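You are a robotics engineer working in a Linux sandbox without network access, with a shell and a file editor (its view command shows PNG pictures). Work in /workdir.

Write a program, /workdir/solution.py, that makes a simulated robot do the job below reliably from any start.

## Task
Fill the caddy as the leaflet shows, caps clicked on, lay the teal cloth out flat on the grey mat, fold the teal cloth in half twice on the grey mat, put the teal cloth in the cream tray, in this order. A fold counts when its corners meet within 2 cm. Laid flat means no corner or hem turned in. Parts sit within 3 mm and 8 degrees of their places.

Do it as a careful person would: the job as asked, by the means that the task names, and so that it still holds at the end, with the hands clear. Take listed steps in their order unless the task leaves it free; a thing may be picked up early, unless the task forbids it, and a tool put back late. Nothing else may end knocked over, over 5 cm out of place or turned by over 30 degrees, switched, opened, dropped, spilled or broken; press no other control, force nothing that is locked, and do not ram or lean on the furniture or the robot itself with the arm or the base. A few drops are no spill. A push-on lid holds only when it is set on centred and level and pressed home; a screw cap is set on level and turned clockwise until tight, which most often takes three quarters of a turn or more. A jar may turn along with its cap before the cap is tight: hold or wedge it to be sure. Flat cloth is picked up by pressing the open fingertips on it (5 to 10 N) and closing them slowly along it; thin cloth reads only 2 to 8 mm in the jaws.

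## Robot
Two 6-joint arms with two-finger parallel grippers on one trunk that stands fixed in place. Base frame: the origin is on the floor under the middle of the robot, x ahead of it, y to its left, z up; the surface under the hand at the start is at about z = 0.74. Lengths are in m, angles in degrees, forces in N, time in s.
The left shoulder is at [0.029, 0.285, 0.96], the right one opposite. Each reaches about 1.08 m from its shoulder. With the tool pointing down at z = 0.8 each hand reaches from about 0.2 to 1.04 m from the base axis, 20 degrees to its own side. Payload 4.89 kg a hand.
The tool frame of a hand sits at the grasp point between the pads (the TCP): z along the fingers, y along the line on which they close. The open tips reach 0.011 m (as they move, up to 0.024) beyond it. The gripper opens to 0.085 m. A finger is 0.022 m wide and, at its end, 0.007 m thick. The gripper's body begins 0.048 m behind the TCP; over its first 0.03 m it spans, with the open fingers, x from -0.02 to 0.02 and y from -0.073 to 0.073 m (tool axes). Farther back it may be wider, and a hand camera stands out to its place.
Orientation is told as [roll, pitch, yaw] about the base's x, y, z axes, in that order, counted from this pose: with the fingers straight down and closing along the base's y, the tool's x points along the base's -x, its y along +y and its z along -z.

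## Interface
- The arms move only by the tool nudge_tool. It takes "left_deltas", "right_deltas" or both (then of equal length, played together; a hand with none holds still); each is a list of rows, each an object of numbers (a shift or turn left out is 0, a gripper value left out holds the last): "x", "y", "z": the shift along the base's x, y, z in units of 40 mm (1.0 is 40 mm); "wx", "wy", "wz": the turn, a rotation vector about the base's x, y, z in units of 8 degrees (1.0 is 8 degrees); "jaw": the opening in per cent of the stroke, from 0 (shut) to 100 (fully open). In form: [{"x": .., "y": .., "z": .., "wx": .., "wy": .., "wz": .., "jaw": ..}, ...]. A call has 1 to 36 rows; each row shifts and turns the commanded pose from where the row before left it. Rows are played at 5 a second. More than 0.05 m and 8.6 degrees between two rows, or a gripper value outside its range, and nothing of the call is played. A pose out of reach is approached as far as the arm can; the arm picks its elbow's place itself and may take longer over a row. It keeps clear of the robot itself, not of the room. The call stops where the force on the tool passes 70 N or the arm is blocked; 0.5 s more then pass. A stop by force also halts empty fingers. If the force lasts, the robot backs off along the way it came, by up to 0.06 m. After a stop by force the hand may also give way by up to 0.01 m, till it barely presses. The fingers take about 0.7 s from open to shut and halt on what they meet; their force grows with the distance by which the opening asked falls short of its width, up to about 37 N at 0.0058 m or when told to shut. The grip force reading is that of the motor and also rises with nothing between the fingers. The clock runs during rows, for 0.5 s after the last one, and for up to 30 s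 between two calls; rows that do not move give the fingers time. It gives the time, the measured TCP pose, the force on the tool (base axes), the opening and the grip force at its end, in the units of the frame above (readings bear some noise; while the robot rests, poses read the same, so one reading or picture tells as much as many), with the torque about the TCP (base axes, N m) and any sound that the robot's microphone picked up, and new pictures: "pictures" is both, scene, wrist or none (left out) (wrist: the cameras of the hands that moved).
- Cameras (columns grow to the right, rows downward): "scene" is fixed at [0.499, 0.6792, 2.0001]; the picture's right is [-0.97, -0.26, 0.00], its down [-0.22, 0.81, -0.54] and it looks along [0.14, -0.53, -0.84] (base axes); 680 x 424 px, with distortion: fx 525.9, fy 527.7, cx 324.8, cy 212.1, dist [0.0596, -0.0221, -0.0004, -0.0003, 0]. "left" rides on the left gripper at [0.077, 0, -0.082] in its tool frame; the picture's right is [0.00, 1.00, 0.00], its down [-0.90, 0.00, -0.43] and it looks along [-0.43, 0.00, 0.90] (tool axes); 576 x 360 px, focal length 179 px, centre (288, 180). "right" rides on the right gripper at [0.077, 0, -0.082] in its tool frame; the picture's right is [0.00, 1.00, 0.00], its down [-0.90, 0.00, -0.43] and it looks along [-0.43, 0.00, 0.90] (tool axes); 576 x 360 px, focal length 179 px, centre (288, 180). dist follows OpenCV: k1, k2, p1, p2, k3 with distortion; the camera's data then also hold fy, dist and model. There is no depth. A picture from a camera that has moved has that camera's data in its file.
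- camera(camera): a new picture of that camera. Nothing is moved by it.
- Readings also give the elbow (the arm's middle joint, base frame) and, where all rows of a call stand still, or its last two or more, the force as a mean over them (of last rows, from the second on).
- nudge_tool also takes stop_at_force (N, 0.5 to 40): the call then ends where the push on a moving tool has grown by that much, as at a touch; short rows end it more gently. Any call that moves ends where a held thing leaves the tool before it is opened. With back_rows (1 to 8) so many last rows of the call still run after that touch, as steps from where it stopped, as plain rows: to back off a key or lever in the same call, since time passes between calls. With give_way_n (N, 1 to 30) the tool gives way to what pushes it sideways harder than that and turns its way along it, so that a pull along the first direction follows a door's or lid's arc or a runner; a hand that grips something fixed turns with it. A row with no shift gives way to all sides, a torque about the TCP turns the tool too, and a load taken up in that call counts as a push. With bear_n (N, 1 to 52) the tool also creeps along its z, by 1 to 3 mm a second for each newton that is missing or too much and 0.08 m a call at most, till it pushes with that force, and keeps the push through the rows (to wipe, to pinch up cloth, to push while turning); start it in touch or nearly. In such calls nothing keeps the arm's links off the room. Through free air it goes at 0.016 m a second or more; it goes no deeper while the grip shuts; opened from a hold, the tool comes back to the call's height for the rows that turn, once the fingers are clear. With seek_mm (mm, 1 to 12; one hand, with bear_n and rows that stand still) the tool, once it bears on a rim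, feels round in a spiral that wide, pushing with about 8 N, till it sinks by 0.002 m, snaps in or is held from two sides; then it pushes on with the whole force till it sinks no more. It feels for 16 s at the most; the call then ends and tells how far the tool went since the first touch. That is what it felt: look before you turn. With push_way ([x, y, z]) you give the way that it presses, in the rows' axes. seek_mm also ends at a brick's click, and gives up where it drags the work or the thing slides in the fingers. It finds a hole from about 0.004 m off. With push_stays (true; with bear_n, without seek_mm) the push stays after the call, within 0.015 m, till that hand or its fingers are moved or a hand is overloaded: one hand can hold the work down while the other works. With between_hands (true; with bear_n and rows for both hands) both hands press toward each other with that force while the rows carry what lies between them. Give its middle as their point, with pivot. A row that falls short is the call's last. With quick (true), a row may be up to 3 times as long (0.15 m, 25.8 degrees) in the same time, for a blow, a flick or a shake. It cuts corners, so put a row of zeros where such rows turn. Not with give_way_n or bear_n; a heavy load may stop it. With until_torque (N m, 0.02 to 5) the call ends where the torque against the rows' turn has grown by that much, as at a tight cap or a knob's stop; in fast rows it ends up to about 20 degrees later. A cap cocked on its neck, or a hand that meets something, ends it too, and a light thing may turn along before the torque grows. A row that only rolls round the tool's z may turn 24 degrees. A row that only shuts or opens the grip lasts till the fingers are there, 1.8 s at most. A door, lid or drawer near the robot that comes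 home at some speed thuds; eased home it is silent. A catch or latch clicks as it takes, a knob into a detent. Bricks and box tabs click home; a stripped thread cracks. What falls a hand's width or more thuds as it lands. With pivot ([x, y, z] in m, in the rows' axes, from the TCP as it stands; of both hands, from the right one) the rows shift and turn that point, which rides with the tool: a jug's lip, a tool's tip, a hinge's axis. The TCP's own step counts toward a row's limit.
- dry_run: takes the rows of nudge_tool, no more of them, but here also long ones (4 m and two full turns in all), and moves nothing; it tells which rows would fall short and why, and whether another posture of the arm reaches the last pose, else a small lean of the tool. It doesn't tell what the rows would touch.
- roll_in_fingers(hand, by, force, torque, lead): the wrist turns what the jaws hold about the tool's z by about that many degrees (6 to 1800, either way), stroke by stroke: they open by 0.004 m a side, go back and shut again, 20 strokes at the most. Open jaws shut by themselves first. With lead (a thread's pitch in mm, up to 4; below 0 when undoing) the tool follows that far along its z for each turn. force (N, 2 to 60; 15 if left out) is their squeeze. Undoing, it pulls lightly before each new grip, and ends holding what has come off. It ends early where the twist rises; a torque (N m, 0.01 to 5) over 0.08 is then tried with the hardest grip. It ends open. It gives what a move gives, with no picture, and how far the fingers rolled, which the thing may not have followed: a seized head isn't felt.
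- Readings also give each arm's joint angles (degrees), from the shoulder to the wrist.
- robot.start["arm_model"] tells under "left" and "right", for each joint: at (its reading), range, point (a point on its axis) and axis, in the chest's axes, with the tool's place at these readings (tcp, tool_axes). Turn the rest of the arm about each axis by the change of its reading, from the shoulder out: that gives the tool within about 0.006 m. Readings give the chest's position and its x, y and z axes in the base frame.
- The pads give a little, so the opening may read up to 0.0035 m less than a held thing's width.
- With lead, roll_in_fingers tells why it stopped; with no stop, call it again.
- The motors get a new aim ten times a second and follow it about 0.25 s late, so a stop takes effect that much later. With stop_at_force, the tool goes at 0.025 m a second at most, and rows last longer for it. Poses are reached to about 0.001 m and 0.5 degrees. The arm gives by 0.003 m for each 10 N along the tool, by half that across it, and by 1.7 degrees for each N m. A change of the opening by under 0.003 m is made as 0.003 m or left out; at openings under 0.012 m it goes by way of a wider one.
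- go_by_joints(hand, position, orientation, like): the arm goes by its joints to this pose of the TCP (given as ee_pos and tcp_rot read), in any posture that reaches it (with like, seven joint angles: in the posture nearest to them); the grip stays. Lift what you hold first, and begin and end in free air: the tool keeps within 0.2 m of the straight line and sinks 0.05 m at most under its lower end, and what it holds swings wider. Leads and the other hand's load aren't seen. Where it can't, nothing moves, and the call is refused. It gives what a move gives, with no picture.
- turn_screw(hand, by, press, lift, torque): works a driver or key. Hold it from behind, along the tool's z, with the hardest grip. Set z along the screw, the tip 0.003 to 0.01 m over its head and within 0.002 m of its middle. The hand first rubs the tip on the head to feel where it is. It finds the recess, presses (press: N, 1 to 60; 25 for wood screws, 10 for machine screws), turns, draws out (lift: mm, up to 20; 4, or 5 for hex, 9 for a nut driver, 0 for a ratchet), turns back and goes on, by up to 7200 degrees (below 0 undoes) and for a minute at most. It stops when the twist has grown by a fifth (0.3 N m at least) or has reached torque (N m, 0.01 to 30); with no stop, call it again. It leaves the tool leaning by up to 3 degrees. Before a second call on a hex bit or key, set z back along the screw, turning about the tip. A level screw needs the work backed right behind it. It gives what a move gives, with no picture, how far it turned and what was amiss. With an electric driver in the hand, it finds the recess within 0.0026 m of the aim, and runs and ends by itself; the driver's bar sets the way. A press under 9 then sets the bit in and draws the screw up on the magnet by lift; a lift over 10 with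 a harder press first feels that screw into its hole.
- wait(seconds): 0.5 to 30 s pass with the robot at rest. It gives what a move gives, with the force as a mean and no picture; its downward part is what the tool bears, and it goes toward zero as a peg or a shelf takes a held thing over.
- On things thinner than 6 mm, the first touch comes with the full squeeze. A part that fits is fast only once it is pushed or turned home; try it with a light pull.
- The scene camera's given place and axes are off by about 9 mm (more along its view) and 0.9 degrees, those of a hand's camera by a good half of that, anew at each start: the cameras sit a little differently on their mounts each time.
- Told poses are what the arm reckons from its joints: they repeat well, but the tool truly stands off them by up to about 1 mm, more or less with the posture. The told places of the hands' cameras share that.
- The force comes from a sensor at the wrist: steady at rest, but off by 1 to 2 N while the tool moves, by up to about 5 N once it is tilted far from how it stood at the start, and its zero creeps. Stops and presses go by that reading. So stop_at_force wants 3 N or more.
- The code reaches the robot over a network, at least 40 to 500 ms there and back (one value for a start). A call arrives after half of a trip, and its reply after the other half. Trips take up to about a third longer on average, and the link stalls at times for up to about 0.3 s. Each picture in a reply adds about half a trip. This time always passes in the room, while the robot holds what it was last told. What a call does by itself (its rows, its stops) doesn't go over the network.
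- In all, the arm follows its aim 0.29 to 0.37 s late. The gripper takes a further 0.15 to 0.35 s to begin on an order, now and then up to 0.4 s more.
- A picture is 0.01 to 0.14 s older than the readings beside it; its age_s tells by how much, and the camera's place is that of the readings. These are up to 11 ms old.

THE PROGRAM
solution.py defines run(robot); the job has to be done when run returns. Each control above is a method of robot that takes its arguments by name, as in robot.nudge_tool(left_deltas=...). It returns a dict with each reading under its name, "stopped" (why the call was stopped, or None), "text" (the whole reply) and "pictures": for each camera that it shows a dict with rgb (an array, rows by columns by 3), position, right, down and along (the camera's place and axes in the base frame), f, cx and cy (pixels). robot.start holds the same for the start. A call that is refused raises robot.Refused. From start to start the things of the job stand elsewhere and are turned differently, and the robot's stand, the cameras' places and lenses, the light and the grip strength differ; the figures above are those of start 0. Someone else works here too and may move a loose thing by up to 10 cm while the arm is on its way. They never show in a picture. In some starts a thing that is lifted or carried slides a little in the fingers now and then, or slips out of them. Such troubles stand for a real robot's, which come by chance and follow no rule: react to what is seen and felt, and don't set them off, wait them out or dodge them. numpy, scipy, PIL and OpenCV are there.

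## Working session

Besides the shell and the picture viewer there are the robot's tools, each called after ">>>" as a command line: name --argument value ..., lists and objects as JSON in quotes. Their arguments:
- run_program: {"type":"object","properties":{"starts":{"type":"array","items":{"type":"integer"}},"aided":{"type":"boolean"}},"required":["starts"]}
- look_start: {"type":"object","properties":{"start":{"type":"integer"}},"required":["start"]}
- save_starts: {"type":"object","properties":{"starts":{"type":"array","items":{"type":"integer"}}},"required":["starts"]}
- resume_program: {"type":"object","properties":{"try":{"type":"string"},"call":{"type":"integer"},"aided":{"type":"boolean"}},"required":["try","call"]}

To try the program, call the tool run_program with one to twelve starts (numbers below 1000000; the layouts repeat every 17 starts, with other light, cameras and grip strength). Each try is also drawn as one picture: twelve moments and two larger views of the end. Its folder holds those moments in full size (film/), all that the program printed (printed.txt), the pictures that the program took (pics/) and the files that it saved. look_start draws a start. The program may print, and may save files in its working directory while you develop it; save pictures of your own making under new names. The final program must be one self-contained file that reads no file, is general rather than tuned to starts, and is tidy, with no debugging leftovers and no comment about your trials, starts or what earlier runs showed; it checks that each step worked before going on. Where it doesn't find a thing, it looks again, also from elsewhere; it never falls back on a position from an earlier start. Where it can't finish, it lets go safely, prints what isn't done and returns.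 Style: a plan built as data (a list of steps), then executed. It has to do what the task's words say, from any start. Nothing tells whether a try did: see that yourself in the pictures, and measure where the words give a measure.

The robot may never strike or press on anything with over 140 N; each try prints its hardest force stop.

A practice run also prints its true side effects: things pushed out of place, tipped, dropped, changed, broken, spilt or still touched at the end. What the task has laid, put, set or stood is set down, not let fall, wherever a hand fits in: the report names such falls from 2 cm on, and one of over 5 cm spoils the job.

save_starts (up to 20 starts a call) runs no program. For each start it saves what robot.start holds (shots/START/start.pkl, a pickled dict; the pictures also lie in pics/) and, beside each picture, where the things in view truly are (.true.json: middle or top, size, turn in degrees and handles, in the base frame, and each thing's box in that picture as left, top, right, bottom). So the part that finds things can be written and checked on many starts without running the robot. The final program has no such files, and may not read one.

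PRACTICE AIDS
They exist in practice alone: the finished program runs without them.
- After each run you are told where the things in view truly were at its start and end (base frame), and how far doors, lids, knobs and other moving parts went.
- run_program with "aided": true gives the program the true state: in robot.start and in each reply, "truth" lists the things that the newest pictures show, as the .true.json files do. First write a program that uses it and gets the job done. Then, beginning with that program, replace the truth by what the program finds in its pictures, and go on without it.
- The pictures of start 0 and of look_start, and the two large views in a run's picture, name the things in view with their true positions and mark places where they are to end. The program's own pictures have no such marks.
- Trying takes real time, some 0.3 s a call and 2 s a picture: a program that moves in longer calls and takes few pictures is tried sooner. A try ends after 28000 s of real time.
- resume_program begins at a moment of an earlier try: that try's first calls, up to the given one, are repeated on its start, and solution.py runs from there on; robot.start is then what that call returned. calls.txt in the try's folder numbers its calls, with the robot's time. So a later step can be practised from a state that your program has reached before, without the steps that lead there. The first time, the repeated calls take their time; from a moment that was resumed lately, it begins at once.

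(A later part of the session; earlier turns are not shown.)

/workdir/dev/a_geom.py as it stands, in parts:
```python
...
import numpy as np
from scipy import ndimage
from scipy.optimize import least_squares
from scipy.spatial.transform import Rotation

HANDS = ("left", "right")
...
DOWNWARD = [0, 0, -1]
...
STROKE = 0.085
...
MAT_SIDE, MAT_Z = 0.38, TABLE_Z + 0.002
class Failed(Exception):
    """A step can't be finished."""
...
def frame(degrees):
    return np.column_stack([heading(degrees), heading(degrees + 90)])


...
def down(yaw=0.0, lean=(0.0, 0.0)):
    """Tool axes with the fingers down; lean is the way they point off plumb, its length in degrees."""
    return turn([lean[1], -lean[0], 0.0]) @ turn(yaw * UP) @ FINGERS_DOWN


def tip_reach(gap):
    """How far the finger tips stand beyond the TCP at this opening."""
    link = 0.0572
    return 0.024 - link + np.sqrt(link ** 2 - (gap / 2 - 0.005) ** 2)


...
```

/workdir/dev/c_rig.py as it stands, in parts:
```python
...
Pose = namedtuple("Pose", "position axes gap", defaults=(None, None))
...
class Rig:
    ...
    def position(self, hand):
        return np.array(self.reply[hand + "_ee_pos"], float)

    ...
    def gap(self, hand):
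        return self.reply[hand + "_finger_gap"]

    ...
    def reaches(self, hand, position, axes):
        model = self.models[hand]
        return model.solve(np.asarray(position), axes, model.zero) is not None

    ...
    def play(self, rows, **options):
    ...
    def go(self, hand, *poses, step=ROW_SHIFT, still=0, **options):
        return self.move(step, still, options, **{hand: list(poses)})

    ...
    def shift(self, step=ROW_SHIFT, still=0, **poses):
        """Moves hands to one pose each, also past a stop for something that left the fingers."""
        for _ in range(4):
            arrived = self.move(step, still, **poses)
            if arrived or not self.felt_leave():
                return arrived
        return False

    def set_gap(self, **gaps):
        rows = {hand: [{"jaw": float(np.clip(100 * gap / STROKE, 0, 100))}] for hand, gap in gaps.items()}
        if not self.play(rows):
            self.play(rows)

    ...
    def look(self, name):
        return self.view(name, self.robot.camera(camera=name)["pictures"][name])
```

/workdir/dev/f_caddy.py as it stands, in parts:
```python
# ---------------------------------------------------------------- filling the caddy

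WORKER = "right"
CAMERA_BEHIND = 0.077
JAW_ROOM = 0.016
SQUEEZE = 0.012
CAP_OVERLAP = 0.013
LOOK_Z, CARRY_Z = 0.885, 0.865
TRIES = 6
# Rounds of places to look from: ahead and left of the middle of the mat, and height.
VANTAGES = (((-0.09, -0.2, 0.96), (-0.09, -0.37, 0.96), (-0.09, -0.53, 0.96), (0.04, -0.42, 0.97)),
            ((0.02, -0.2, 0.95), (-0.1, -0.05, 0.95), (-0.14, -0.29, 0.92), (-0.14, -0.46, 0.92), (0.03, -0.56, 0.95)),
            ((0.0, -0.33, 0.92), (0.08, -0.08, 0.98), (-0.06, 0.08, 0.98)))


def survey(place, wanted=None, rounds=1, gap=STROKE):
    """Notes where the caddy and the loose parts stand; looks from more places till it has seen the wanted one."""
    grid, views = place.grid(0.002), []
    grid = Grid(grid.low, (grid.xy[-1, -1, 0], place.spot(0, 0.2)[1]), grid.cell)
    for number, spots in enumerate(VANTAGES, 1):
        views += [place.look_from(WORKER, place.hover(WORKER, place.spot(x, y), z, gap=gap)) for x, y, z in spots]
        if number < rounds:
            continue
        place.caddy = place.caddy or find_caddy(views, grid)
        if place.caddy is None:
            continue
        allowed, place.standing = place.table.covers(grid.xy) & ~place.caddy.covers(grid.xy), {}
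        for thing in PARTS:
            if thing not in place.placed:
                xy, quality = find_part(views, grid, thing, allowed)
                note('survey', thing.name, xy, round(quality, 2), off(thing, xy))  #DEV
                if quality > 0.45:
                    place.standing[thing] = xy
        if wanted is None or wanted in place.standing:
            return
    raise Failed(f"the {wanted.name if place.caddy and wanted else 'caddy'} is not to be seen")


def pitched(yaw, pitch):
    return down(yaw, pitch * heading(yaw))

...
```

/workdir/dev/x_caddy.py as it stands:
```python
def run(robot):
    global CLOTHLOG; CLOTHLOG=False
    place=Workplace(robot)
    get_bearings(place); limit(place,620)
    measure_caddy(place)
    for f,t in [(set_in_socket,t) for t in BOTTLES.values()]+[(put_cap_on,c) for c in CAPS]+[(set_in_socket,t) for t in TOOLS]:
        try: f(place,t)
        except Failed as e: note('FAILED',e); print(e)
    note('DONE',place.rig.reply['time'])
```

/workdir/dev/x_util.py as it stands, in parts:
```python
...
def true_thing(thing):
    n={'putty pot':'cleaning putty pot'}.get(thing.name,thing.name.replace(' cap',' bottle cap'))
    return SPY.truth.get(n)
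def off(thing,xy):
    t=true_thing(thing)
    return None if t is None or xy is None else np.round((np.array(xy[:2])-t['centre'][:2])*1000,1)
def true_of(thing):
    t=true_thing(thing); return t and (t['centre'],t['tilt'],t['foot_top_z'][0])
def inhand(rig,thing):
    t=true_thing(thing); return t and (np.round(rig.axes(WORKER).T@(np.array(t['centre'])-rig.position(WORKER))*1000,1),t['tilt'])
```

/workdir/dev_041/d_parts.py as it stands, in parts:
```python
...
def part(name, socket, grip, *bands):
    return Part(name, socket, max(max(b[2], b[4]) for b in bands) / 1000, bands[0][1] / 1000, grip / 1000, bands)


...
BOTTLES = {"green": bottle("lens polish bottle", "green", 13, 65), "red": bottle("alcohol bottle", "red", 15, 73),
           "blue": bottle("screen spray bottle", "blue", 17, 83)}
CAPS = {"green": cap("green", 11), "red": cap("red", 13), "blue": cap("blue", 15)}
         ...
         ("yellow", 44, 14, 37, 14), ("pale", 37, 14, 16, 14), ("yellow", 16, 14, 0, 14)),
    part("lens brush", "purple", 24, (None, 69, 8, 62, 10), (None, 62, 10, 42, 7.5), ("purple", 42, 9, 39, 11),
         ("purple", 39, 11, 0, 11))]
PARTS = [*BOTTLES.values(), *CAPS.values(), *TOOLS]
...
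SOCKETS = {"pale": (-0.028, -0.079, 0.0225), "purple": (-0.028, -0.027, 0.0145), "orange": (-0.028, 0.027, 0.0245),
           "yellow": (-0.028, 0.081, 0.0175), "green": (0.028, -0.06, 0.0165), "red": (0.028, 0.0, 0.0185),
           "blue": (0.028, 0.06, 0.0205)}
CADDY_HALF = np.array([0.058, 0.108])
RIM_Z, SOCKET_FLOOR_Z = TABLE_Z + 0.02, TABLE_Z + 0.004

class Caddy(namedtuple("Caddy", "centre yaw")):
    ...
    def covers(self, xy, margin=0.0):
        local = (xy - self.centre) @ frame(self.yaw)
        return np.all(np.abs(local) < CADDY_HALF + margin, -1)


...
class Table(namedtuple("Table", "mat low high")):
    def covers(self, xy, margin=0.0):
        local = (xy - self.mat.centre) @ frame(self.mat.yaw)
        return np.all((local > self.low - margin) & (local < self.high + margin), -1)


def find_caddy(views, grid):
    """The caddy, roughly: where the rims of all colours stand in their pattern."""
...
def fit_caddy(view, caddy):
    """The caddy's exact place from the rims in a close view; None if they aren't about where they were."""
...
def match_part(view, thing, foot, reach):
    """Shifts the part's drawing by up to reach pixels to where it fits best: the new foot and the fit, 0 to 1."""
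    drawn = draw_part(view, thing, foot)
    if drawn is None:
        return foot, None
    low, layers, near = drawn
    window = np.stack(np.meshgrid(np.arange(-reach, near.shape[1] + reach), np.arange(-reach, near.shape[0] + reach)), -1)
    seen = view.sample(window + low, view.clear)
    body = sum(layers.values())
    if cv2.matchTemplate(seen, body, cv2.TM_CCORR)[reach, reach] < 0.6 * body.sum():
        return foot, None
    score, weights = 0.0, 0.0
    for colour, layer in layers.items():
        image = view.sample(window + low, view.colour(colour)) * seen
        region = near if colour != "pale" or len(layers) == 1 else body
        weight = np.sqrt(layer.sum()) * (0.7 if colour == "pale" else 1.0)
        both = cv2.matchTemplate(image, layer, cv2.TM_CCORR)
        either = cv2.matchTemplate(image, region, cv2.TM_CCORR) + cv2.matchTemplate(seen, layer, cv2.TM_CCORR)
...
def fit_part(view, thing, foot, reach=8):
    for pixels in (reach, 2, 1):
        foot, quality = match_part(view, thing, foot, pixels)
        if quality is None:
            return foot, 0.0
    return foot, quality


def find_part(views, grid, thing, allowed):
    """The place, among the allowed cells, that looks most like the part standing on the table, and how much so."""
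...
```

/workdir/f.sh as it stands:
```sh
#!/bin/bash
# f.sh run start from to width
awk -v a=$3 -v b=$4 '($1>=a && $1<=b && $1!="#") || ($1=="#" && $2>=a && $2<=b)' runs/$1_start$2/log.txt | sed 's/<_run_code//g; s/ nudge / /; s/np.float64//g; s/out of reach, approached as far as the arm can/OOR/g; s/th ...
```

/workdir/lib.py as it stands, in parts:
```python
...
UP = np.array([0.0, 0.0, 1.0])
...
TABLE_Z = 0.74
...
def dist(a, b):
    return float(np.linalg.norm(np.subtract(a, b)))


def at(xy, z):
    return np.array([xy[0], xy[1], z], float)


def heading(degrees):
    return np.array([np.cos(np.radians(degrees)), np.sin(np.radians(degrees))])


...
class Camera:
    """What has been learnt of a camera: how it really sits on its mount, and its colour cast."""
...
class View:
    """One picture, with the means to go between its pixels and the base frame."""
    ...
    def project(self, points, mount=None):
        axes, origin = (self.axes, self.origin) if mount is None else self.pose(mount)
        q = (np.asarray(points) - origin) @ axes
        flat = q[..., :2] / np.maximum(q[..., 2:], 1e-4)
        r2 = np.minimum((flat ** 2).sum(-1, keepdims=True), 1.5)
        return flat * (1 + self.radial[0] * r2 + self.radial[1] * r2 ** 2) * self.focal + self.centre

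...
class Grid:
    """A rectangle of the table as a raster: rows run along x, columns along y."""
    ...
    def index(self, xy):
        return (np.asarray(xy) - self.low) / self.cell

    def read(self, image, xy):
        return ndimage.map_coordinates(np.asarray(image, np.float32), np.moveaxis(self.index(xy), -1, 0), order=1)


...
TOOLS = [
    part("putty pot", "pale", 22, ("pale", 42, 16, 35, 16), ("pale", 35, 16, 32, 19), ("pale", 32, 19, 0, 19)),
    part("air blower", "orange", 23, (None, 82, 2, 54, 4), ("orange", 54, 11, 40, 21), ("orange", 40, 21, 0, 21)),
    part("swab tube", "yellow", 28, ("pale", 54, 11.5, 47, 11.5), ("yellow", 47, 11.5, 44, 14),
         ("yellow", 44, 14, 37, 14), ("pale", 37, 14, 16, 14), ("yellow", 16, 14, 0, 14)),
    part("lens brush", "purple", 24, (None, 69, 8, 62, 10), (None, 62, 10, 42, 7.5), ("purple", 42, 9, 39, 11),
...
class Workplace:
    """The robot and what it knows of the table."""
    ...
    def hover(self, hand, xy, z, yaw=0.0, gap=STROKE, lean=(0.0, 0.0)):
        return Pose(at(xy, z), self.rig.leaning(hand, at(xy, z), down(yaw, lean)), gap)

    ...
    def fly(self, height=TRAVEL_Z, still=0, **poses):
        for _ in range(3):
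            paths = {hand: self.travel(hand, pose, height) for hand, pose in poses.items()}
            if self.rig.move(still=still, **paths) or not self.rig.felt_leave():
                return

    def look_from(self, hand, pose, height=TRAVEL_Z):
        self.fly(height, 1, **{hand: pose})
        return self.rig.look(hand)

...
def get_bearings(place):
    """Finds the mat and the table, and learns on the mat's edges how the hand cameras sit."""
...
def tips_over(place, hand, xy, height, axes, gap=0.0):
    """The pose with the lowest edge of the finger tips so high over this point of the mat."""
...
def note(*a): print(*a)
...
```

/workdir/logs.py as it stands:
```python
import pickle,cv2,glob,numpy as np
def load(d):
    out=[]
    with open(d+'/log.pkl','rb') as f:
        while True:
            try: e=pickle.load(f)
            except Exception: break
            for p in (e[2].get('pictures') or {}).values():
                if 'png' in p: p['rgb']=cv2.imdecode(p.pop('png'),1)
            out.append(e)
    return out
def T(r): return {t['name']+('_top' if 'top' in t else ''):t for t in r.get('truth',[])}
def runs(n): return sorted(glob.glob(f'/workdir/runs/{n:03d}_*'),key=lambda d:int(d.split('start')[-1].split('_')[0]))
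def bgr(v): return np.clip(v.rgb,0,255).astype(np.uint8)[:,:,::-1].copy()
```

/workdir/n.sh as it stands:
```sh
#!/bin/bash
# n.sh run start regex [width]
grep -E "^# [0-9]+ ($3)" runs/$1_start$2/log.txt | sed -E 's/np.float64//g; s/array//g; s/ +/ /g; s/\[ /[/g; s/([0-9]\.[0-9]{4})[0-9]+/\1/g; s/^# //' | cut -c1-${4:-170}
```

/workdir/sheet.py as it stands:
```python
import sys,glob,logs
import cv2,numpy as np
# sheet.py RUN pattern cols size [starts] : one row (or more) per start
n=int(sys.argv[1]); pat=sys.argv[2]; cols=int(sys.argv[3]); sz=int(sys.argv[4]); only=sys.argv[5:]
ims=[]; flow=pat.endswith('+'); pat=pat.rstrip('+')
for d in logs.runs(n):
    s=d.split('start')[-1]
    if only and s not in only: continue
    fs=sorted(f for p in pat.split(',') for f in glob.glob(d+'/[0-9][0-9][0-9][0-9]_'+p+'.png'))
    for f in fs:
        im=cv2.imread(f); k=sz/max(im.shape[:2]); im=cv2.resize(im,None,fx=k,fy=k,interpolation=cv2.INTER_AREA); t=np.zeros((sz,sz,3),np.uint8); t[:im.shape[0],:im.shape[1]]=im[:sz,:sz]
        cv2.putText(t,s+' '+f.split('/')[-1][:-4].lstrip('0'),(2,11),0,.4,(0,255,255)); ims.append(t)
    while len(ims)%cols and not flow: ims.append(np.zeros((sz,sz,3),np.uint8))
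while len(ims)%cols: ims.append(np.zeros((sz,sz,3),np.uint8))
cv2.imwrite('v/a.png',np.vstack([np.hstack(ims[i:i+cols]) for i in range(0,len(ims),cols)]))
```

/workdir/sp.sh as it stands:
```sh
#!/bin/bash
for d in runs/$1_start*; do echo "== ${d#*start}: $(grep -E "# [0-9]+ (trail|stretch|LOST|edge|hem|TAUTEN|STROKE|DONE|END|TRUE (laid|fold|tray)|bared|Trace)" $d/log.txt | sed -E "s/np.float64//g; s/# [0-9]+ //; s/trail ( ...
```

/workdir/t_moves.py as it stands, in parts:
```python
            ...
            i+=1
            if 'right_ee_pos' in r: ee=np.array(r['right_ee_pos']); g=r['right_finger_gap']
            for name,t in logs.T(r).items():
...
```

```bash
cd /workdir && ./f.sh 042 29 74 84 230; ./n.sh 042 32 "survey alc|pick alc|pick red|neck|FAIL" | head -12; grep -m1 -h "over" runs/042_start18/log.txt | cut -c1-100; grep "approach" runs/042_start18/log.txt | cut -c1-110 | awk 'NR%4==0'; python3 - <<'E'
import logs,cv2,numpy as np
L=logs.load('runs/042_start23'); ims=[]
import lib
for i in (217,219,220,221,218):
    for j in (i,i+1):
        r=L[j][2]
        if r.get('pictures') and 'lens brush' in logs.T(r):
            p=r['pictures']['right']; b=logs.T(r)['lens brush']
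            v=lib.View(p,lib.Camera()); u,w=v.project(np.array(b['centre'])).astype(int)
            im=np.pad(p['rgb'],((60,60),(60,60),(0,0)))[w+20:w+100,u+20:u+100,::-1]
            if im.shape[:2]==(80,80): ims.append(cv2.resize(im,(240,240),interpolation=cv2.INTER_CUBIC))
            break
cv2.imwrite('v/a.png',np.hstack(ims))
E
```

```text
# 74 held 0.0328 38.2 [ 0.007   0.0013 -0.    ] 0.7495406270027161 (array([-0.6,  0.6, 46. ]), 1)
75 115.8 pick_up<set_in_socket  R [0.7279, -0.4087, 0.9316] [0.1, 0.2, 0.1] F[-0.3, -0.6, -1.1] g0.0328 38.5 
76 118.3 bring_over<set_in_socket  R [0.8922, -0.2146, 0.9314] [0.2, -0.2, 0.1] F[-0.2, -0.5, -0.8] g0.0328 38.4 
# 77 over [ 0.0189 -0.268 ] [ 0.0074  0.0008 -0.    ] 0.8063365817070007 (array([-0.6,  0.4, 46.4]), 1)
78 120.8 approach<set_in_socket  R [0.8923, -0.2149, 0.8386] [0.1, 0.0, -0.4] F[-0.3, -1.2, -0.3] g0.0328 39.0 
79 122.1 approach<set_in_socket  R [0.8926, -0.2146, 0.8345] [-0.2, 0.0, 0.1] F[-0.7, -1.8, -0.3] g0.0328 38.5 
80 123.4 lower<set_in_socket  R [0.8924, -0.2149, 0.8328] [0.0, 0.0, 0.1] F[-0.4, -0.8, 0.4] g0.0328 38.6 stopped in row 3 (right hand): TOUCH
81 124.8 lower<set_in_socket  R [0.8925, -0.2148, 0.8328] [0.0, 0.0, 0.1] F[-0.1, -1.0, 0.2] g0.0328 38.8 stopped in row 3 (right hand): TOUCH
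# 81 SNAG [-0.0367 -0.3146 21.8995]
82 142.3 set_in_socket  R [0.8925, -0.2146, 0.8317] [-0.9, -0.2, 0.6] F[-0.68, -0.7, 7.09] g0.0328 38.7 the right tool went since the first touch: [0.0002, 0.0, -0.0012]
# 82 seat [-0.0367 -0.1146 20.7995]
83 144.4 shift<put_back  R [0.892, -0.2128, 0.9279] [-0.2, 0.0, 0.6] F[-0.4, -0.2, -1.3] g0.0328 38.1 
84 147.6 put_back<set_in_socket  R [0.7278, -0.4086, 0.8366] [-0.2, 0.1, 0.1] F[-0.7, -0.6, -0.2] g0.0328 39.0 
23 survey alcohol bottle [0.4743 -0.0839] 0.8 [-0.7 0.1]
47 pick alcohol bottle 0.0 [0.4745 -0.0848 0.74 ] 0.9 [-0.5 -0.8] others [0.93, 0.93, 0.95, 0.95, -1, 0.95, 0.88, 0.89]
64 survey alcohol bottle [0.5121 -0.2587] 0.26 [-28.9 22.3]
74 survey alcohol bottle [1.0088 0.0196] 0.27 [467.8 300.6]
80 survey alcohol bottle [0.512 -0.2597] 0.26 [-29. 21.3]
80 FAILED the alcohol bottle is not to be seen
102 neck [-0.2051 -0.6783] 0.83 [-0.4 0. ]
126 neck [-5.4505 -3.0155] 0.28 [246.1 2.5]
130 neck [-2.7995 4.308 ] 0.24 [249.1 10. ]
134 neck [-3.6134 -5.4562] 0.31 [248.1 0. ]
138 neck [-3.8949 -6.1014] 0.3 [248. -0.3]
142 neck [-3.7458 -4.8928] 0.28 [248. 0.5]
# 29 hover [ 1.3634 -0.0681  0.    ] 0.93
59 83.0 nudge approach<set_in_socket  R [0.9918, -0.4241, 0.8268] [-0.1, -9.8, 0.3] F[-0.2, -0.6, -0.1] g0.030
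102 143.2 nudge approach<put_cap_on  R [0.9918, -0.4846, 0.8462] [0.2, -9.7, 0.1] F[0.1, -0.8, 0.2] g0.022 41.
212 293.7 nudge approach<put_cap_on  R [0.9911, -0.3636, 0.8634] [0.2, -14.9, -0.2] F[-0.3, -0.4, 0.0] g0.0295
253 351.2 nudge approach<set_in_socket  R [0.9379, -0.3981, 0.8116] [0.0, 0.0, 0.2] F[0.1, -0.6, 0.2] g0.0319 
```

View /workdir/v/a.png

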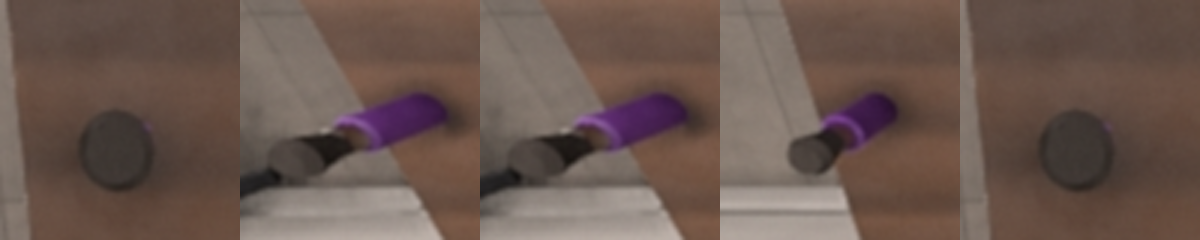

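```bash
cd /workdir && cat t_prof.py | head -30; cat > t_br.py <<'E'
import logs,cv2,numpy as np,lib
from lib import *
def setup(d):
    L=logs.load(d)
    class Fake:
        start=L[0][2]; n=0
        def __getattr__(s,name):
            def call(**k):
                s.n+=1; return L[s.n][2]
            return call
    lib.note=lambda *a:None
    place=Workplace(Fake()); get_bearings(place); return L,place
def view_of(L,place,i,h='right'):
    r=L[i][2]; j=i
    while h+'_finger_gap' not in L[j][2]: j-=1
    return View(r['pictures'][h],place.rig.cameras[h],L[j][2][h+'_finger_gap'])
if __name__=='__main__':
  ims=[]
  for s,idx in ((23,(220,222,218)),(24,(220,222,224,226))):
    L,place=setup(f'runs/042_start{s}'); thing=TOOLS[3]
    for i in range(16,len(L)):
        r=L[i][2]
        if not r.get('pictures') or 'lens brush' not in logs.T(r): continue
        v=view_of(L,place,i); foot=at(logs.T(r)['lens brush']['centre'],TABLE_Z)
        d=dist(foot,v.origin)
        if d>.3 or len(ims)>=(5 if s==23 else 10) or i%3: continue
        u,w=v.project(foot+.035*UP).astype(int)
        if not(30<u<540 and 30<w<330): continue
        im=cv2.resize(logs.bgr(v)[w-30:w+30,u-30:u+30],(240,240),interpolation=cv2.INTER_CUBIC)
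        for z,rad in ((0,11),(39,11),(42,9),(62,10),(69,8)):
            pts=np.array([foot+at(heading(a)*rad/1000,z/1000) for a in range(0,360,20)])
            for p in (v.project(pts)-[u-30,w-30]+.5)*4: cv2.circle(im,tuple(p.astype(int)),1,(0,255,255))
        ims.append(im)
  while len(ims)<10: ims.append(ims[0]*0)
  cv2.imwrite('v/a.png',np.vstack([np.hstack(ims[:5]),np.hstack(ims[5:10])]))
E
python3 t_br.py
```

```text
import logs,cv2,numpy as np,sys,re
from lib import *
def views_at(d,calls,base):
    L=logs.load('runs/'+d); B=logs.load('runs/'+base)
    class Fake:
        start=B[0][2]; n=0
        def __getattr__(s,name):
            def call(**k):
                s.n+=1; return B[s.n][2]
            return call
    place=Workplace(Fake()); get_bearings(place)
    for c in calls:
        out=[]
        for k in c:
            h,p=list(L[k][2]['pictures'].items())[0]
            gap=[L[j][2][h+'_finger_gap'] for j in range(k+1) if h+'_finger_gap' in L[j][2]][-1]
            out.append(View(p,place.rig.cameras[h],gap))
        yield place,out
if __name__=='__main__':
  rows=[]
  for place,vs in views_at('039_start0',[(c-1,c) for c in (24,33,49,59,69,79,99)],'026_start0'):
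    o=see_cloth(vs,around(place.mat.centre)); q=Quad(o,60); out=heading(q.yaw); left=across(out)
    b,a=np.meshgrid(np.arange(-.16,.16,.0004),np.arange(.008,-.035,-.0004))
    xy=q.point(1,0)+a[...,None]*out+b[...,None]*left
    rows.append(np.hstack([np.clip((v.sample(v.project(lifted(xy,CLOTH_Z)))[...,1]-50)*2.6,0,255) for v in vs]))
  cv2.imwrite('v/a.png',np.vstack(rows).astype(np.uint8))
```

View /workdir/v/a.png

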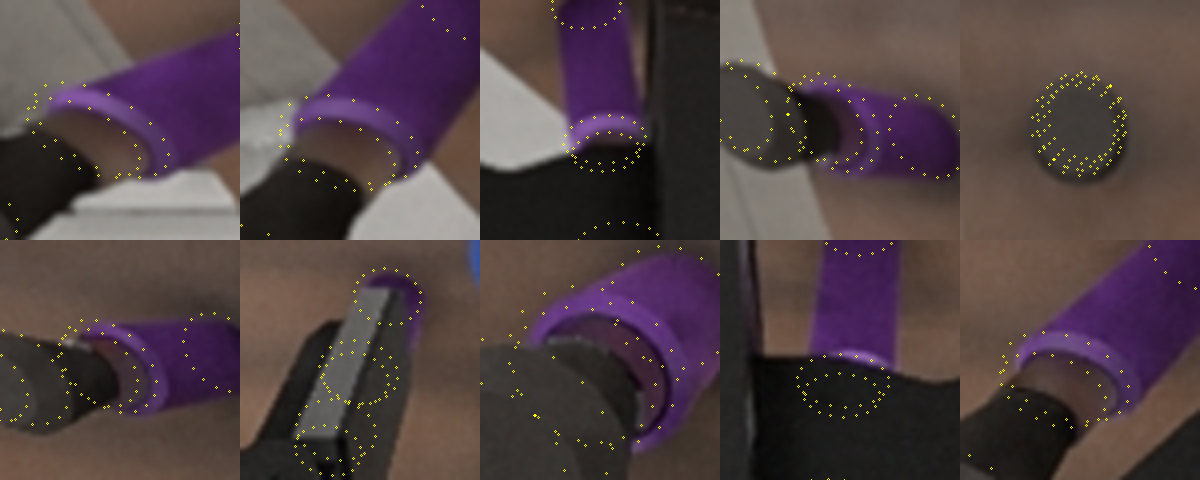

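```bash
cd /workdir && python3 - <<'E'
s=open('dev/a_geom.py').read()
s=s.replace("from scipy import ndimage\n","from scipy import ndimage, sparse\n").replace("from scipy.optimize import least_squares\n","from scipy.optimize import least_squares\nfrom scipy.sparse.csgraph import dijkstra\n")
open('dev/a_geom.py','w').write(s)
s=open('dev/d_parts.py').read()
s=s.replace("RIM_Z, SOCKET_FLOOR_Z = TABLE_Z + 0.02, TABLE_Z + 0.004","RIM_Z, SOCKET_FLOOR_Z = TABLE_Z + 0.02, TABLE_Z + 0.0045")
s=s.replace("    if cv2.matchTemplate(seen, body, cv2.TM_CCORR)[reach, reach] < 0.6 * body.sum():","    if body.sum() < 12 or cv2.matchTemplate(seen, body, cv2.TM_CCORR)[reach, reach] < 0.6 * body.sum():")
s=s.replace('''    part("lens brush", "purple", 24, (None, 69, 8, 62, 10), (None, 62, 10, 42, 7.5), ("purple", 42, 9, 39, 11),
         ("purple", 39, 11, 0, 11))]''','''    part("lens brush", "purple", 20, (None, 69, 8, 62, 10), (None, 62, 10, 41, 8), ("purple", 41, 9.5, 38.5, 11),
         ("purple", 38.5, 11, 0, 11))]''').replace('"purple", 20, (None','"purple", 24, (None')
open('dev/d_parts.py','w').write(s)

open('dev/f_caddy.py','w').write('''# ---------------------------------------------------------------- filling the caddy

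WORKER = "right"
CAMERA_BEHIND = 0.077
JAW_ROOM = 0.016
SQUEEZE = 0.012
CAP_OVERLAP = 0.0105
LOOK_Z = 0.885
CARRY_HEIGHT = 0.025
TRIES = 7
# Rounds of places to look from: ahead and left of the middle of the mat, and height.
VANTAGES = (((-0.09, -0.2, 0.96), (-0.09, -0.37, 0.96), (-0.09, -0.53, 0.96), (0.04, -0.42, 0.97)),
            ((0.02, -0.2, 0.95), (-0.1, -0.05, 0.95), (-0.14, -0.29, 0.92), (-0.14, -0.46, 0.92), (0.03, -0.56, 0.95)),
            ((0.0, -0.33, 0.92), (0.05, -0.08, 0.96), (-0.06, 0.08, 0.98)))


def survey(place, wanted=None, rounds=1, gap=STROKE):
    """Notes where the caddy and the loose parts stand; looks from more places till it has seen the wanted one."""
    grid, views = place.grid(0.002), []
    grid = Grid(grid.low, (grid.xy[-1, -1, 0], place.spot(0, 0.2)[1]), grid.cell)
    before_leaflet = (grid.xy - place.mat.centre) @ heading(place.mat.yaw) < 0.17
    for number, spots in enumerate(VANTAGES, 1):
        views += [place.look_from(WORKER, place.hover(WORKER, place.spot(x, y), z, gap=gap)) for x, y, z in spots]
        if number < rounds:
            continue
        place.caddy = place.caddy or find_caddy(views, grid)
        if place.caddy is None:
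            continue
        allowed, place.standing = place.table.covers(grid.xy) & ~place.caddy.covers(grid.xy), {}
        for thing in PARTS:
            if thing not in place.placed:
                xy, quality = find_part(views, grid, thing, allowed & before_leaflet)
                if quality < 0.45 and number == len(VANTAGES):
                    xy, quality = find_part(views, grid, thing, allowed)
                    quality -= 0.25
                note('survey', thing.name, xy, round(quality, 2), off(thing, xy))  #DEV
                if quality >= 0.45:
                    place.standing[thing] = xy
        if wanted is None or wanted in place.standing:
            return
    raise Failed(f"the {wanted.name if place.caddy and wanted else 'caddy'} is not to be seen")


def pitched(yaw, pitch):
    return down(yaw, pitch * heading(yaw))


def look_down_on(place, xy, yaw=0.0, gap=STROKE, z=LOOK_Z):
    """A picture with the camera right over the point, or as near to that as the arm reaches."""
    for offset in (CAMERA_BEHIND, 0.05, 0.02):
        pose = Pose(at(xy + offset * heading(yaw), z), down(yaw), gap)
        if place.rig.reaches(WORKER, pose.position, pose.axes):
            return place.look_from(WORKER, pose, z)
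    return place.look_from(WORKER, place.hover(WORKER, xy, z, yaw, gap), z)


def measure_caddy(place, gap=STROKE, z=LOOK_Z):
    """Takes the caddy's exact place from a close view, and gives that view."""
    for tried in range(4):
        if place.caddy is None:
            survey(place, None, min(1 + tried // 2, len(VANTAGES)), gap)
        view = look_down_on(place, place.caddy.centre - [0.02 + 0.01 * tried, 0.0], gap=gap, z=z)
        place.caddy = fit_caddy(view, place.caddy)
        if place.caddy:
            return view
    raise Failed("the caddy's sockets can't be made out")


def obstacles(place, but):
    """What stands on the table, as upright cylinders: place, radius and height."""
    feet = [(thing, xy, 0.0) for thing, xy in place.standing.items() if thing != but]
    feet += [(thing, place.caddy.socket(thing.socket), z - TABLE_Z) for thing, z in place.placed.items()]
    cylinders = [(xy, max(upper, lower) / 1000, raised + top / 1000)
                 for thing, xy, raised in feet for _, top, upper, _, lower in thing.bands]
    return cylinders + [(place.caddy.socket(colour), rim + 0.003, RIM_Z - TABLE_Z) for colour, (_, _, rim) in SOCKETS.items()]


def hand_boxes(thing, half_gap, pitch):
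    """Fingers, links, body and camera of a hand at a part, as level boxes: the height of the underside over the
    part's foot, how far the middle lies behind the part, and half the size."""
    sin, cos = np.sin(np.radians(pitch)), np.cos(np.radians(pitch))
    shapes = ((-0.004, 0.0, (0.012, half_gap + 0.014)), (0.034, 0.0, (0.02, half_gap + 0.032)),
              (0.07, 0.0, (0.03, 0.073)), (0.086, CAMERA_BEHIND, (0.025, 0.035)))
    return [(thing.grip + up * cos - (back + size[0] - 0.012) * sin, up * sin + back * cos, size) for up, back, size in shapes]


def clearance(xy, yaw, behind, size, spot, radius):
    outside = np.abs((spot - xy) @ frame(yaw) + [behind, 0.0]) - size
    return np.linalg.norm(np.maximum(outside, 0), axis=-1) + np.minimum(outside.max(-1), 0) - radius


def grasp_yaw(place, thing, xy, pitch):
    """The turn of the hand that keeps it farthest from the part's neighbours."""
    boxes, others = hand_boxes(thing, thing.radius + JAW_ROOM / 2, pitch), obstacles(place, thing)

    def room(yaw):
        return min([0.015] + [clearance(xy, yaw, behind, size, spot, radius) for underside, behind, size in boxes
                              for spot, radius, top in others if top > underside]) - 2e-5 * abs(yaw)

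    return max(np.arange(-90, 91, 7.5), key=room)


class Hold:
    """A part in the hand: where its foot is in the tool's axes, and where it was taken from."""

    def __init__(self, rig, thing, pitch, foot):
        self.rig, self.thing, self.pitch, self.origin, self.yaw = rig, thing, pitch, foot[:2], rig.yaw(WORKER)
        self.offset = rig.axes(WORKER).T @ (foot - rig.position(WORKER))

    def foot(self):
        return self.rig.position(WORKER) + self.rig.axes(WORKER) @ self.offset

    def pose(self, xy, z, yaw):
        """The hand's pose that has the part upright with its foot there."""
        axes = pitched(yaw, self.pitch)
        return Pose(at(xy, z) - axes @ self.offset, axes)

    def firm(self):
        return 0.0015 - SQUEEZE < self.rig.gap(WORKER) - 2 * self.thing.radius < 0.003

    def sag(self, view):
        """How far the part has slid down in the fingers; the hold takes a clear slide into account."""
        slides = np.arange(0, self.thing.height - self.thing.grip, 0.002)
        fits = [match_part(view, self.thing, self.foot() - slide * UP, 2)[1] or 0.0 for slide in slides]
        note('sag', np.round(fits, 2)[:14], inhand(self.rig, self.thing))  #DEV
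        slide = slides[np.argmax(fits)] if max(fits) > fits[0] + 0.06 else 0.0
        self.offset = self.offset - self.rig.axes(WORKER).T @ (slide * UP)
        return slide


def low_way(place, hold, goal, yaw):
    """Poses that take a held part to the goal round its neighbours rather than over them, so that it can't fall far."""
    thing, start, first_yaw = hold.thing, hold.foot()[:2], place.rig.yaw(WORKER)
    grid = Grid(np.minimum(start, goal) - 0.12, np.maximum(start, goal) + [0.03, 0.12], 0.01)
    sag = min(CARRY_HEIGHT, 0.6 * (thing.height - thing.grip))
    boxes = [(0.01 - sag, 0.0, (0.9 * thing.radius,) * 2)] + hand_boxes(thing, thing.radius, hold.pitch)
    height = np.full(grid.xy.shape[:2], CARRY_HEIGHT)
    for spot, radius, top in obstacles(place, thing):
        for underside, behind, size in boxes:
            for angle in np.linspace(first_yaw, yaw, 1 + int(abs(yaw - first_yaw) / 12 + 0.8)):
                near = clearance(grid.xy, angle, behind, size, spot, radius) < 0.012
                height[near] = np.maximum(height[near], top + 0.01 - underside)
    toll = 1 + 100 * (height - CARRY_HEIGHT) + 30 * ~place.table.covers(grid.xy, -0.04)
    cells, links = np.arange(height.size).reshape(height.shape), []
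    for here, there in ((cells[1:], cells[:-1]), (cells[:, 1:], cells[:, :-1]),
                        (cells[1:, 1:], cells[:-1, :-1]), (cells[1:, :-1], cells[:-1, 1:])):
        length = dist(*grid.xy.reshape(-1, 2)[[here[0, 0], there[0, 0]]])
        links.append([length * (toll.flat[here.ravel()] + toll.flat[there.ravel()]), here.ravel(), there.ravel()])
    costs, heres, theres = (np.concatenate(column) for column in zip(*links))
    first, last = (cells[tuple(np.round(grid.index(xy)).astype(int))] for xy in (start, goal))
    onward = dijkstra(sparse.coo_matrix((costs, (heres, theres)), (height.size,) * 2), False, last, True)[1]
    way = [first]
    while way[-1] != last:
        way.append(onward[way[-1]])
    points = [start, *grid.xy.reshape(-1, 2)[way[1:-1]], goal]
    heights = ndimage.grey_closing(height.flat[[first, *way[1:-1], last]], 7, mode="nearest")
    poses, yaws = [], np.linspace(first_yaw, yaw, len(points))
    for k in range(1, len(points)):
        level = TABLE_Z + max(heights[k - 1], heights[k])
        if k == 1 or level != last_level:
            poses.append(hold.pose(points[k - 1], level, yaws[k - 1]))
        poses.append(hold.pose(points[k], level, yaws[k]))
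        last_level = level
    note('way', len(points), np.round(heights * 1000).astype(int)[::2])  #DEV
    return poses


def locate(place, thing, pitch):
    """The foot of a loose part, from a close view, and the yaw at which to take it."""
    top_hides_colour = thing.bands[0][0] is None and thing.bands[0][4] > 5
    for rounds in (1, 1, 2, 2, 3):
        if thing not in place.standing:
            survey(place, thing, rounds)
        xy = place.standing[thing]
        yaw = grasp_yaw(place, thing, xy, pitch)
        view = look_down_on(place, xy - 0.07 * top_hides_colour * heading(yaw), yaw, 2 * thing.radius + JAW_ROOM)
        foot, quality = fit_part(view, thing, at(xy, TABLE_Z), 14)
        note('pick', thing.name, yaw, foot, round(quality, 2), off(thing, foot))  #DEV
        if quality > 0.62:
            place.standing[thing] = foot[:2]
            return foot, grasp_yaw(place, thing, foot[:2], pitch)
        del place.standing[thing]
    raise Failed(f"the {thing.name} doesn't stand where it can be taken")


def lower(place, position, short):
    """Lowers the hand toward a point till it is held up, and on past a mere brush. Gives the height that is left."""
    rig = place.rig
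    for _ in range(4):
        before = rig.position(WORKER)[2]
        rig.go(WORKER, Pose(position), step=0.004, stop_at_force=5)
        left = rig.position(WORKER)[2] - position[2]
        if left < short or before - rig.position(WORKER)[2] < 0.001:
            break
    return left


def let_go(place, thing):
    rig = place.rig
    rig.set_gap(**{WORKER: 2 * thing.radius + 0.009})
    here = rig.position(WORKER)
    rig.shift(0.015, **{WORKER: Pose(here + (thing.height - thing.grip + 0.01) * UP)})
    rig.shift(**{WORKER: Pose(at(here, max(LOOK_Z, rig.position(WORKER)[2])))})


def stand_down(place, hold):
    """Sets the part down on the table where it is."""
    xy = hold.foot()[:2]
    lower(place, hold.pose(xy, TABLE_Z - 0.01, place.rig.yaw(WORKER)).position, 0.014)
    place.standing[hold.thing] = xy


def pick_up(place, thing, pitch):
    """Takes the part and lifts it off the table. Gives the hold, or None if the hand is empty."""
    rig = place.rig
    foot, yaw = locate(place, thing, pitch)
    axes, slant = pitched(yaw, pitch), np.radians(pitch)
    tips = foot + at(0.006 * np.tan(slant) * heading(yaw), thing.grip + 0.011 * np.sin(slant))
    grasp = tips - tip_reach(2 * thing.radius) * axes[:, 2]
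    rig.go(WORKER, Pose(at(grasp, LOOK_Z), axes), Pose(grasp + (thing.height - thing.grip + 0.012) * UP), still=1)
    seen, quality = fit_part(rig.look(WORKER), thing, foot, 6)
    note('hover', (seen - foot) * 1000, round(quality, 2))  #DEV
    if quality < 0.5 or dist(seen, foot) > 0.005 or lower(place, grasp, 0.002) > 0.002:
        rig.go(WORKER, Pose(at(rig.position(WORKER), LOOK_Z)))
        return None
    rig.go(WORKER, Pose(grasp, axes), still=1)
    hold = Hold(rig, thing, pitch, foot)
    rig.set_gap(**{WORKER: 2 * thing.radius - SQUEEZE})
    if hold.firm() and rig.go(WORKER, Pose(grasp + CARRY_HEIGHT * UP), step=0.01, still=1) and hold.firm():
        if hold.sag(rig.look(WORKER)) == 0:
            del place.standing[thing]
            return hold
        stand_down(place, hold)
    let_go(place, thing)
    return None


def pitch_for(place, thing):
    """How far the fingers must point forward for the arm to reach the part's place in the caddy."""
    xy = place.caddy.socket(thing.socket)
    for pitch in range(0, 45, 5):
        if place.rig.reaches(WORKER, at(xy + [0.004, 0], LOOK_Z + 0.01), pitched(place.caddy.yaw, pitch)):
            break
    return pitch


def bear(place, hold, xy, yaw):
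    """Carries the part to over this point; False if it fell on the way."""
    place.rig.go(WORKER, *low_way(place, hold, xy, yaw), step=0.0145, still=1)
    if not hold.firm():
        note('SLIP', hold.foot())  #DEV
        place.standing[hold.thing] = hold.foot()[:2]
    return hold.firm()


def put_back(place, hold):
    if bear(place, hold, hold.origin, hold.yaw):
        stand_down(place, hold)


def bring_over(place, hold, beside, z):
    """Brings the part's foot just over the height z at its socket, or that far beside the socket's middle.
    Gives that point; None if the part fell."""
    rig, socket = place.rig, hold.thing.socket
    for _ in range(3):
        if not bear(place, hold, place.caddy.socket(socket) + beside, place.caddy.yaw):
            return None
        view = rig.look(WORKER)
        hold.sag(view)
        caddy = fit_caddy(view, place.caddy)
        note('over', caddy and (caddy.socket(socket) - place.caddy.socket(socket)) * 1000, int(np.sum(np.abs(fit_caddy.fit.fun) < 0.0007)))  #DEV
        if caddy and dist(caddy.socket(socket), place.caddy.socket(socket)) < 0.003:
            break
        before = place.caddy.centre
        measure_caddy(place, None, LOOK_Z + hold.thing.grip)
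        if dist(before, place.caddy.centre) < 0.003:
            rig.go(WORKER, Pose(at(hold.pose(place.caddy.socket(socket), z, 0.0).position, rig.position(WORKER)[2])))
            break
    xy = place.caddy.socket(socket) + beside
    for clear in (0.01, 0.006):
        rig.go(WORKER, hold.pose(xy, z + clear, place.caddy.yaw), step=0.015, still=1)
    return xy if hold.firm() else None


def feel_in(place, hold, xy, z):
    """Lowers the part till its foot is at the height z, feeling for the way in if it catches. False if it finds none."""
    rig, home = place.rig, hold.pose(xy, z, place.caddy.yaw).position
    if lower(place, home - 0.006 * UP, 0.009) > 0.011:
        note('SNAG', (rig.position(WORKER) - home) * 1000)  #DEV
        rig.play({WORKER: [{}] * 3}, bear_n=8, seek_mm=4, push_way=DOWNWARD)
    note('seat', (rig.position(WORKER) - home) * 1000)  #DEV
    return rig.position(WORKER)[2] < home[2] + 0.007


def sits(place, view, thing, z):
    """Whether the view shows the part in its socket, with its foot at this height."""
    xy = place.caddy.socket(thing.socket)
    foot, quality = fit_part(view, thing, at(xy, z), 4)
    note('sits', thing.name, (foot[:2] - xy) * 1000, round(quality, 2), true_of(thing))  #DEV
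    return quality > 0.55 and dist(foot[:2], xy) < 0.005


def set_in_socket(place, thing):
    for _ in range(TRIES):
        hold = pick_up(place, thing, pitch_for(place, thing))
        if hold is None:
            continue
        xy = bring_over(place, hold, 0.0, RIM_Z)
        if xy is not None and not feel_in(place, hold, xy, SOCKET_FLOOR_Z):
            put_back(place, hold)
        let_go(place, thing)
        if sits(place, measure_caddy(place), thing, SOCKET_FLOOR_Z):
            place.standing.pop(thing, None)
            place.placed[thing] = SOCKET_FLOOR_Z
            return
    raise Failed(f"the {thing.name} can't be put in")


def press_home(place, snaps):
    """Pushes down harder and harder till a cap has snapped on since this count of snaps."""
    rig = place.rig
    for force in (18, 26, 36):
        rig.play({WORKER: [{}] * 8}, bear_n=force, push_way=DOWNWARD)
        note('press', force, rig.snaps - snaps)  #DEV
        if rig.snaps > snaps:
            break
    rig.go(WORKER, Pose(rig.position(WORKER) + 0.002 * UP), step=0.003)


def put_cap_on(place, colour):
    rig, thing, host = place.rig, CAPS[colour], BOTTLES[colour]
    seat, snaps = SOCKET_FLOOR_Z + host.height - CAP_OVERLAP, place.rig.snaps
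    for _ in range(TRIES):
        view = look_down_on(place, place.caddy.socket(colour))
        neck, quality = fit_part(view, host, at(place.caddy.socket(colour), SOCKET_FLOOR_Z), 4)
        beside = neck[:2] - place.caddy.socket(colour)
        note('neck', beside * 1000, round(quality, 2), off(host, neck))  #DEV
        if quality < 0.55 or np.linalg.norm(beside) > 0.003:
            measure_caddy(place)
            continue
        hold = pick_up(place, thing, pitch_for(place, host))
        if hold is None:
            continue
        xy = bring_over(place, hold, beside, seat + CAP_OVERLAP)
        if xy is not None:
            if feel_in(place, hold, xy, seat):
                press_home(place, snaps)
            if rig.snaps == snaps and hold.firm():
                put_back(place, hold)
        let_go(place, thing)
        if sits(place, measure_caddy(place), thing, seat):
            if rig.snaps == snaps:
                top = tips_over(place, WORKER, place.caddy.socket(colour), seat + thing.height - MAT_Z, down())
                place.fly(LOOK_Z, **{WORKER: Pose(top.position + 0.012 * UP, top.axes, 0.0)})
                lower(place, top.position - 0.005 * UP, 0.01)
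                press_home(place, snaps)
                let_go(place, thing)
            if rig.snaps > snaps:
                place.standing.pop(thing, None)
                place.placed[thing] = seat
                return
    raise Failed(f"the {thing.name} can't be clicked on")


''')
s=open('dev/x_caddy.py').read().replace("note('FAILED',e); print(e)","note('FAILED',e); print(e); break").replace("620","700")
open('dev/x_caddy.py','w').write(s)
E
./mk.sh dev/x_util.py dev/x_caddy.py; cat > /tmp/t.py <<'E'
import sys; sys.path.insert(0,'/workdir')
from t_br import *
import time
L,place=setup('runs/042_start32'); lib.note=print
T={}
for e in L[:30]: T.update(logs.T(e[2]))
names={t.name:{'putty pot':'cleaning putty pot'}.get(t.name,t.name.replace(' cap',' bottle cap')) for t in PARTS}
place.standing={t:np.array(T[names[t.name]]['centre'][:2]) for t in PARTS}; place.caddy=Caddy(np.array([.766,-.275]),0.)
for thing in PARTS:
    xy=place.standing[thing]; yaw=grasp_yaw(place,thing,xy,0)
    place.rig.reply={'right_ee_pos':[*xy,.8],'right_tcp_rot':[0,0,yaw]}
    h=Hold(place.rig,thing,0,at(xy,TABLE_Z)); t=time.time()
    print(thing.name,yaw,end=' '); P=low_way(place,h,place.caddy.socket(thing.socket),0.); del place.standing[thing]
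    place.placed[thing]=.7445 if 'cap' not in thing.name else .7445+BOTTLES[thing.socket].height-.01
print(time.time()-t)
E
python3 /tmp/t.py
```

```text
lens polish bottle 0.0 way 24 [25 25 25 25 25 25 25 43 43 43 43 43]
alcohol bottle 0.0 way 43 [25 25 25 25 25 25 25 25 25 25 25 25 25 25 25 25 43 43 43 43 43 43]
screen spray bottle 0.0 way 29 [25 25 25 25 25 25 25 25 25 43 43 43 43 43 43]
green cap -75.0 way 26 [30 30 30 30 30 30 30 30 30 30 67 80 80]
red cap 0.0 way 23 [25 25 26 26 30 30 30 30 30 47 88 88]
blue cap 0.0 way 14 [30 30 30 30 47 98 98]
putty pot -30.0 way 17 [25 25 25 25 25 25 32 32 34]
air blower 0.0 way 22 [25 25 25 25 25 25 25 25 25 45 45]
swab tube 0.0 way 10 [25 25 25 36 36]
lens brush 0.0 way 19 [25 25 25 25 25 25 25 25 49 49]
0.02392864227294922
```

```bash
cd /workdir && ./sp.sh 037 900 | sed -E 's/ \[[0-9 -]+\] \[[0-9 -]+\]//g; s/stretch/s/g; s/ [lr] c[0-9]@[0-9]+//g' | cut -c1-520; python3 sheet.py 37 'laid+' 10 150
```

```text
== 1: laid .2|t.296|s .272|t.321|LOST the cloth slipped from the fingers|laid .23|LOST the cloth slipped from the fingers|laid .24|LOST the hand is held up|laid .2|LOST the cloth slipped from the fingers|laid .22|LOST the cloth slipped from the fingers|laid .21|LOST the cloth slipped from the fingers|laid .23|LOST the cloth slipped from the fingers|laid .24|LOST the cloth slipped from the fingers|laid .31|LOST the cloth slipped from the fingers|laid .41|LOST the cloth slipped from the fingers|laid .31 [93 186 95
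== 10: laid .2|t.219|t.269|t.312 |s .275|t.337|s .325|s .22|edge .161 .291|laid .98|TAUTEN|laid .98|DONE lay_flat 392.6|fold1 .51|DONE fold_once 442.9|bared .01 .0065 .0025|bared .0075 -.0003 .0096|fold2 .26|DONE fold_again 536.8|Traceback (most recent call last)|
== 11: laid .26|t.332|s .324|s .229|edge .133 .256|laid .82|HEM|LOST the hand is held up|laid .53|t.286|s .277|t.332|s .285|t.327|s .29|t.339|s .305|s .21|edge .118 .289|laid .99|TAUTEN|laid 1.0|DONE lay_flat 519.6|fold1 .5|DONE fold_once 56.9|bared .01 .0034 .0056|fold2 .29|END Lost(the second fold is askew)|
== 12: laid .21|t.207|t.248|t.34|s .318|s .274|edge -.018 .276|t.355|s .32|s .249|edge .143 .295|laid .96|TAUTEN|laid .99|DONE lay_flat 442.8|fold1 .51|DONE fold_once 491.6|bared .01 .0034 .0056|fold2 .28|END Lost(the second fold is askew)|
== 13: laid .16|t.306|s .264|t.31|s .284|t.313|s .291|t.324|s .284|t.339|s .306|s .231|edge .126 .228|laid .74|HEM|LOST the hand is held up|laid .24|t.238|t.259|t.306|s .322|s .245|edge .139 .223|laid .78|HEM|s .254|edge .168 .285|laid .99|TAUTEN|laid 1.0|DONE lay_flat 761.7|fold1 .51|DONE fold_once 804.4|END TimeUp()|
== 14: laid .18|t.205|t.266|t.276|s .259|t.303|s .264|t.303|s .266|t.325|s .307|s .25|edge .13 .258|laid .88|TAUTEN|laid .87|TAUTEN|laid .93|HEM|s .256|edge .165 .287|laid 1.0|TAUTEN|laid 1.0|DONE lay_flat 549.6|fold1 .52|DONE fold_once 591.6|bared .01 .0006 .0084|fold2 .25|DONE fold_again 657.2|tray .27|DONE put_in_tray 702.6|
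== 15: laid .28|t.311|s .276|t.361|s .327|s .243|edge .167 .293|laid 1.0|TAUTEN|laid 1.0|DONE lay_flat 237.9|fold1 .52|DONE fold_once 278.8|bared .01 .0071 .0019|bared .0081 .0018 .0074|fold2 .31|END Lost(the second fold is askew)|
== 2: laid .23|t.326|s .306|s .24|edge .116 .296|laid .96|HEM|LOST the hand doesnt get to the cloth|laid .96|HEM|LOST the hand doesnt get to the cloth|laid .96|HEM|LOST the hand doesnt get to the cloth|laid .96|HEM|LOST the hand doesnt get to the cloth|laid .96|HEM|LOST the hand doesnt get to the cloth|laid .96|HEM|LOST the hand doesnt get to the cloth|laid .96|HEM|LOST the hand doesnt get to the cloth|laid .96|HEM|LOST the hand is held up|laid .42|t.285|s .282 r c2
== 4: laid .18|t.275|t.283|s .271|t.301|s .264|t.354|s .323|s .257|edge .137 .297|laid .97|TAUTEN|laid .91|HEM|s .257|edge .127 .295|laid .94|TAUTEN|laid .98|STROKE c1@1|laid .33|t.326|s .312|s .218|edge .112 .207|laid .72|t.301|s .276|t.328|s .305|s .207|edge .117 .068|END TimeUp()|
== 5: laid .19|t.247|t.325|s .287|t.341|s .307|s .253|edge .124 .278|laid .92|TAUTEN|laid .91|TAUTEN|laid .91|HEM|s .25|edge .156 .277|laid .94|TAUTEN|laid .67|HEM|s .261|edge .088 .281|t.349|s .317|s .237|edge -.019 .32|t.359|s .315|s .251|edge .16 .283|laid .97|TAUTEN|laid 1.0|DONE lay_flat 76.3|fold1 .51|DONE fold_once 803.1|E
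== 7: laid .24|t.341|s .321|s .248|edge .143 .276|laid .97|TAUTEN|laid .99|DONE lay_flat 204.1|fold1 .51|DONE fold_once 245.8|bared .01 .0071 .0019|bared .0081 .0011 .0081|fold2 .31|END Lost(the second fold is askew)|
== 8: laid .21|t.316|s .292|t.35|s .328|s .208|edge .133 .281|laid .83|HEM|s .264|edge .16 .294|laid 1.0|TAUTEN|laid 1.0|DONE lay_flat 345.6|fold1 .52|DONE fold_once 39.3|bared .01 .0072 .0018|bared .0082 .0012 .008|fold2 .33|END Lost(the second fold is askew)|
```

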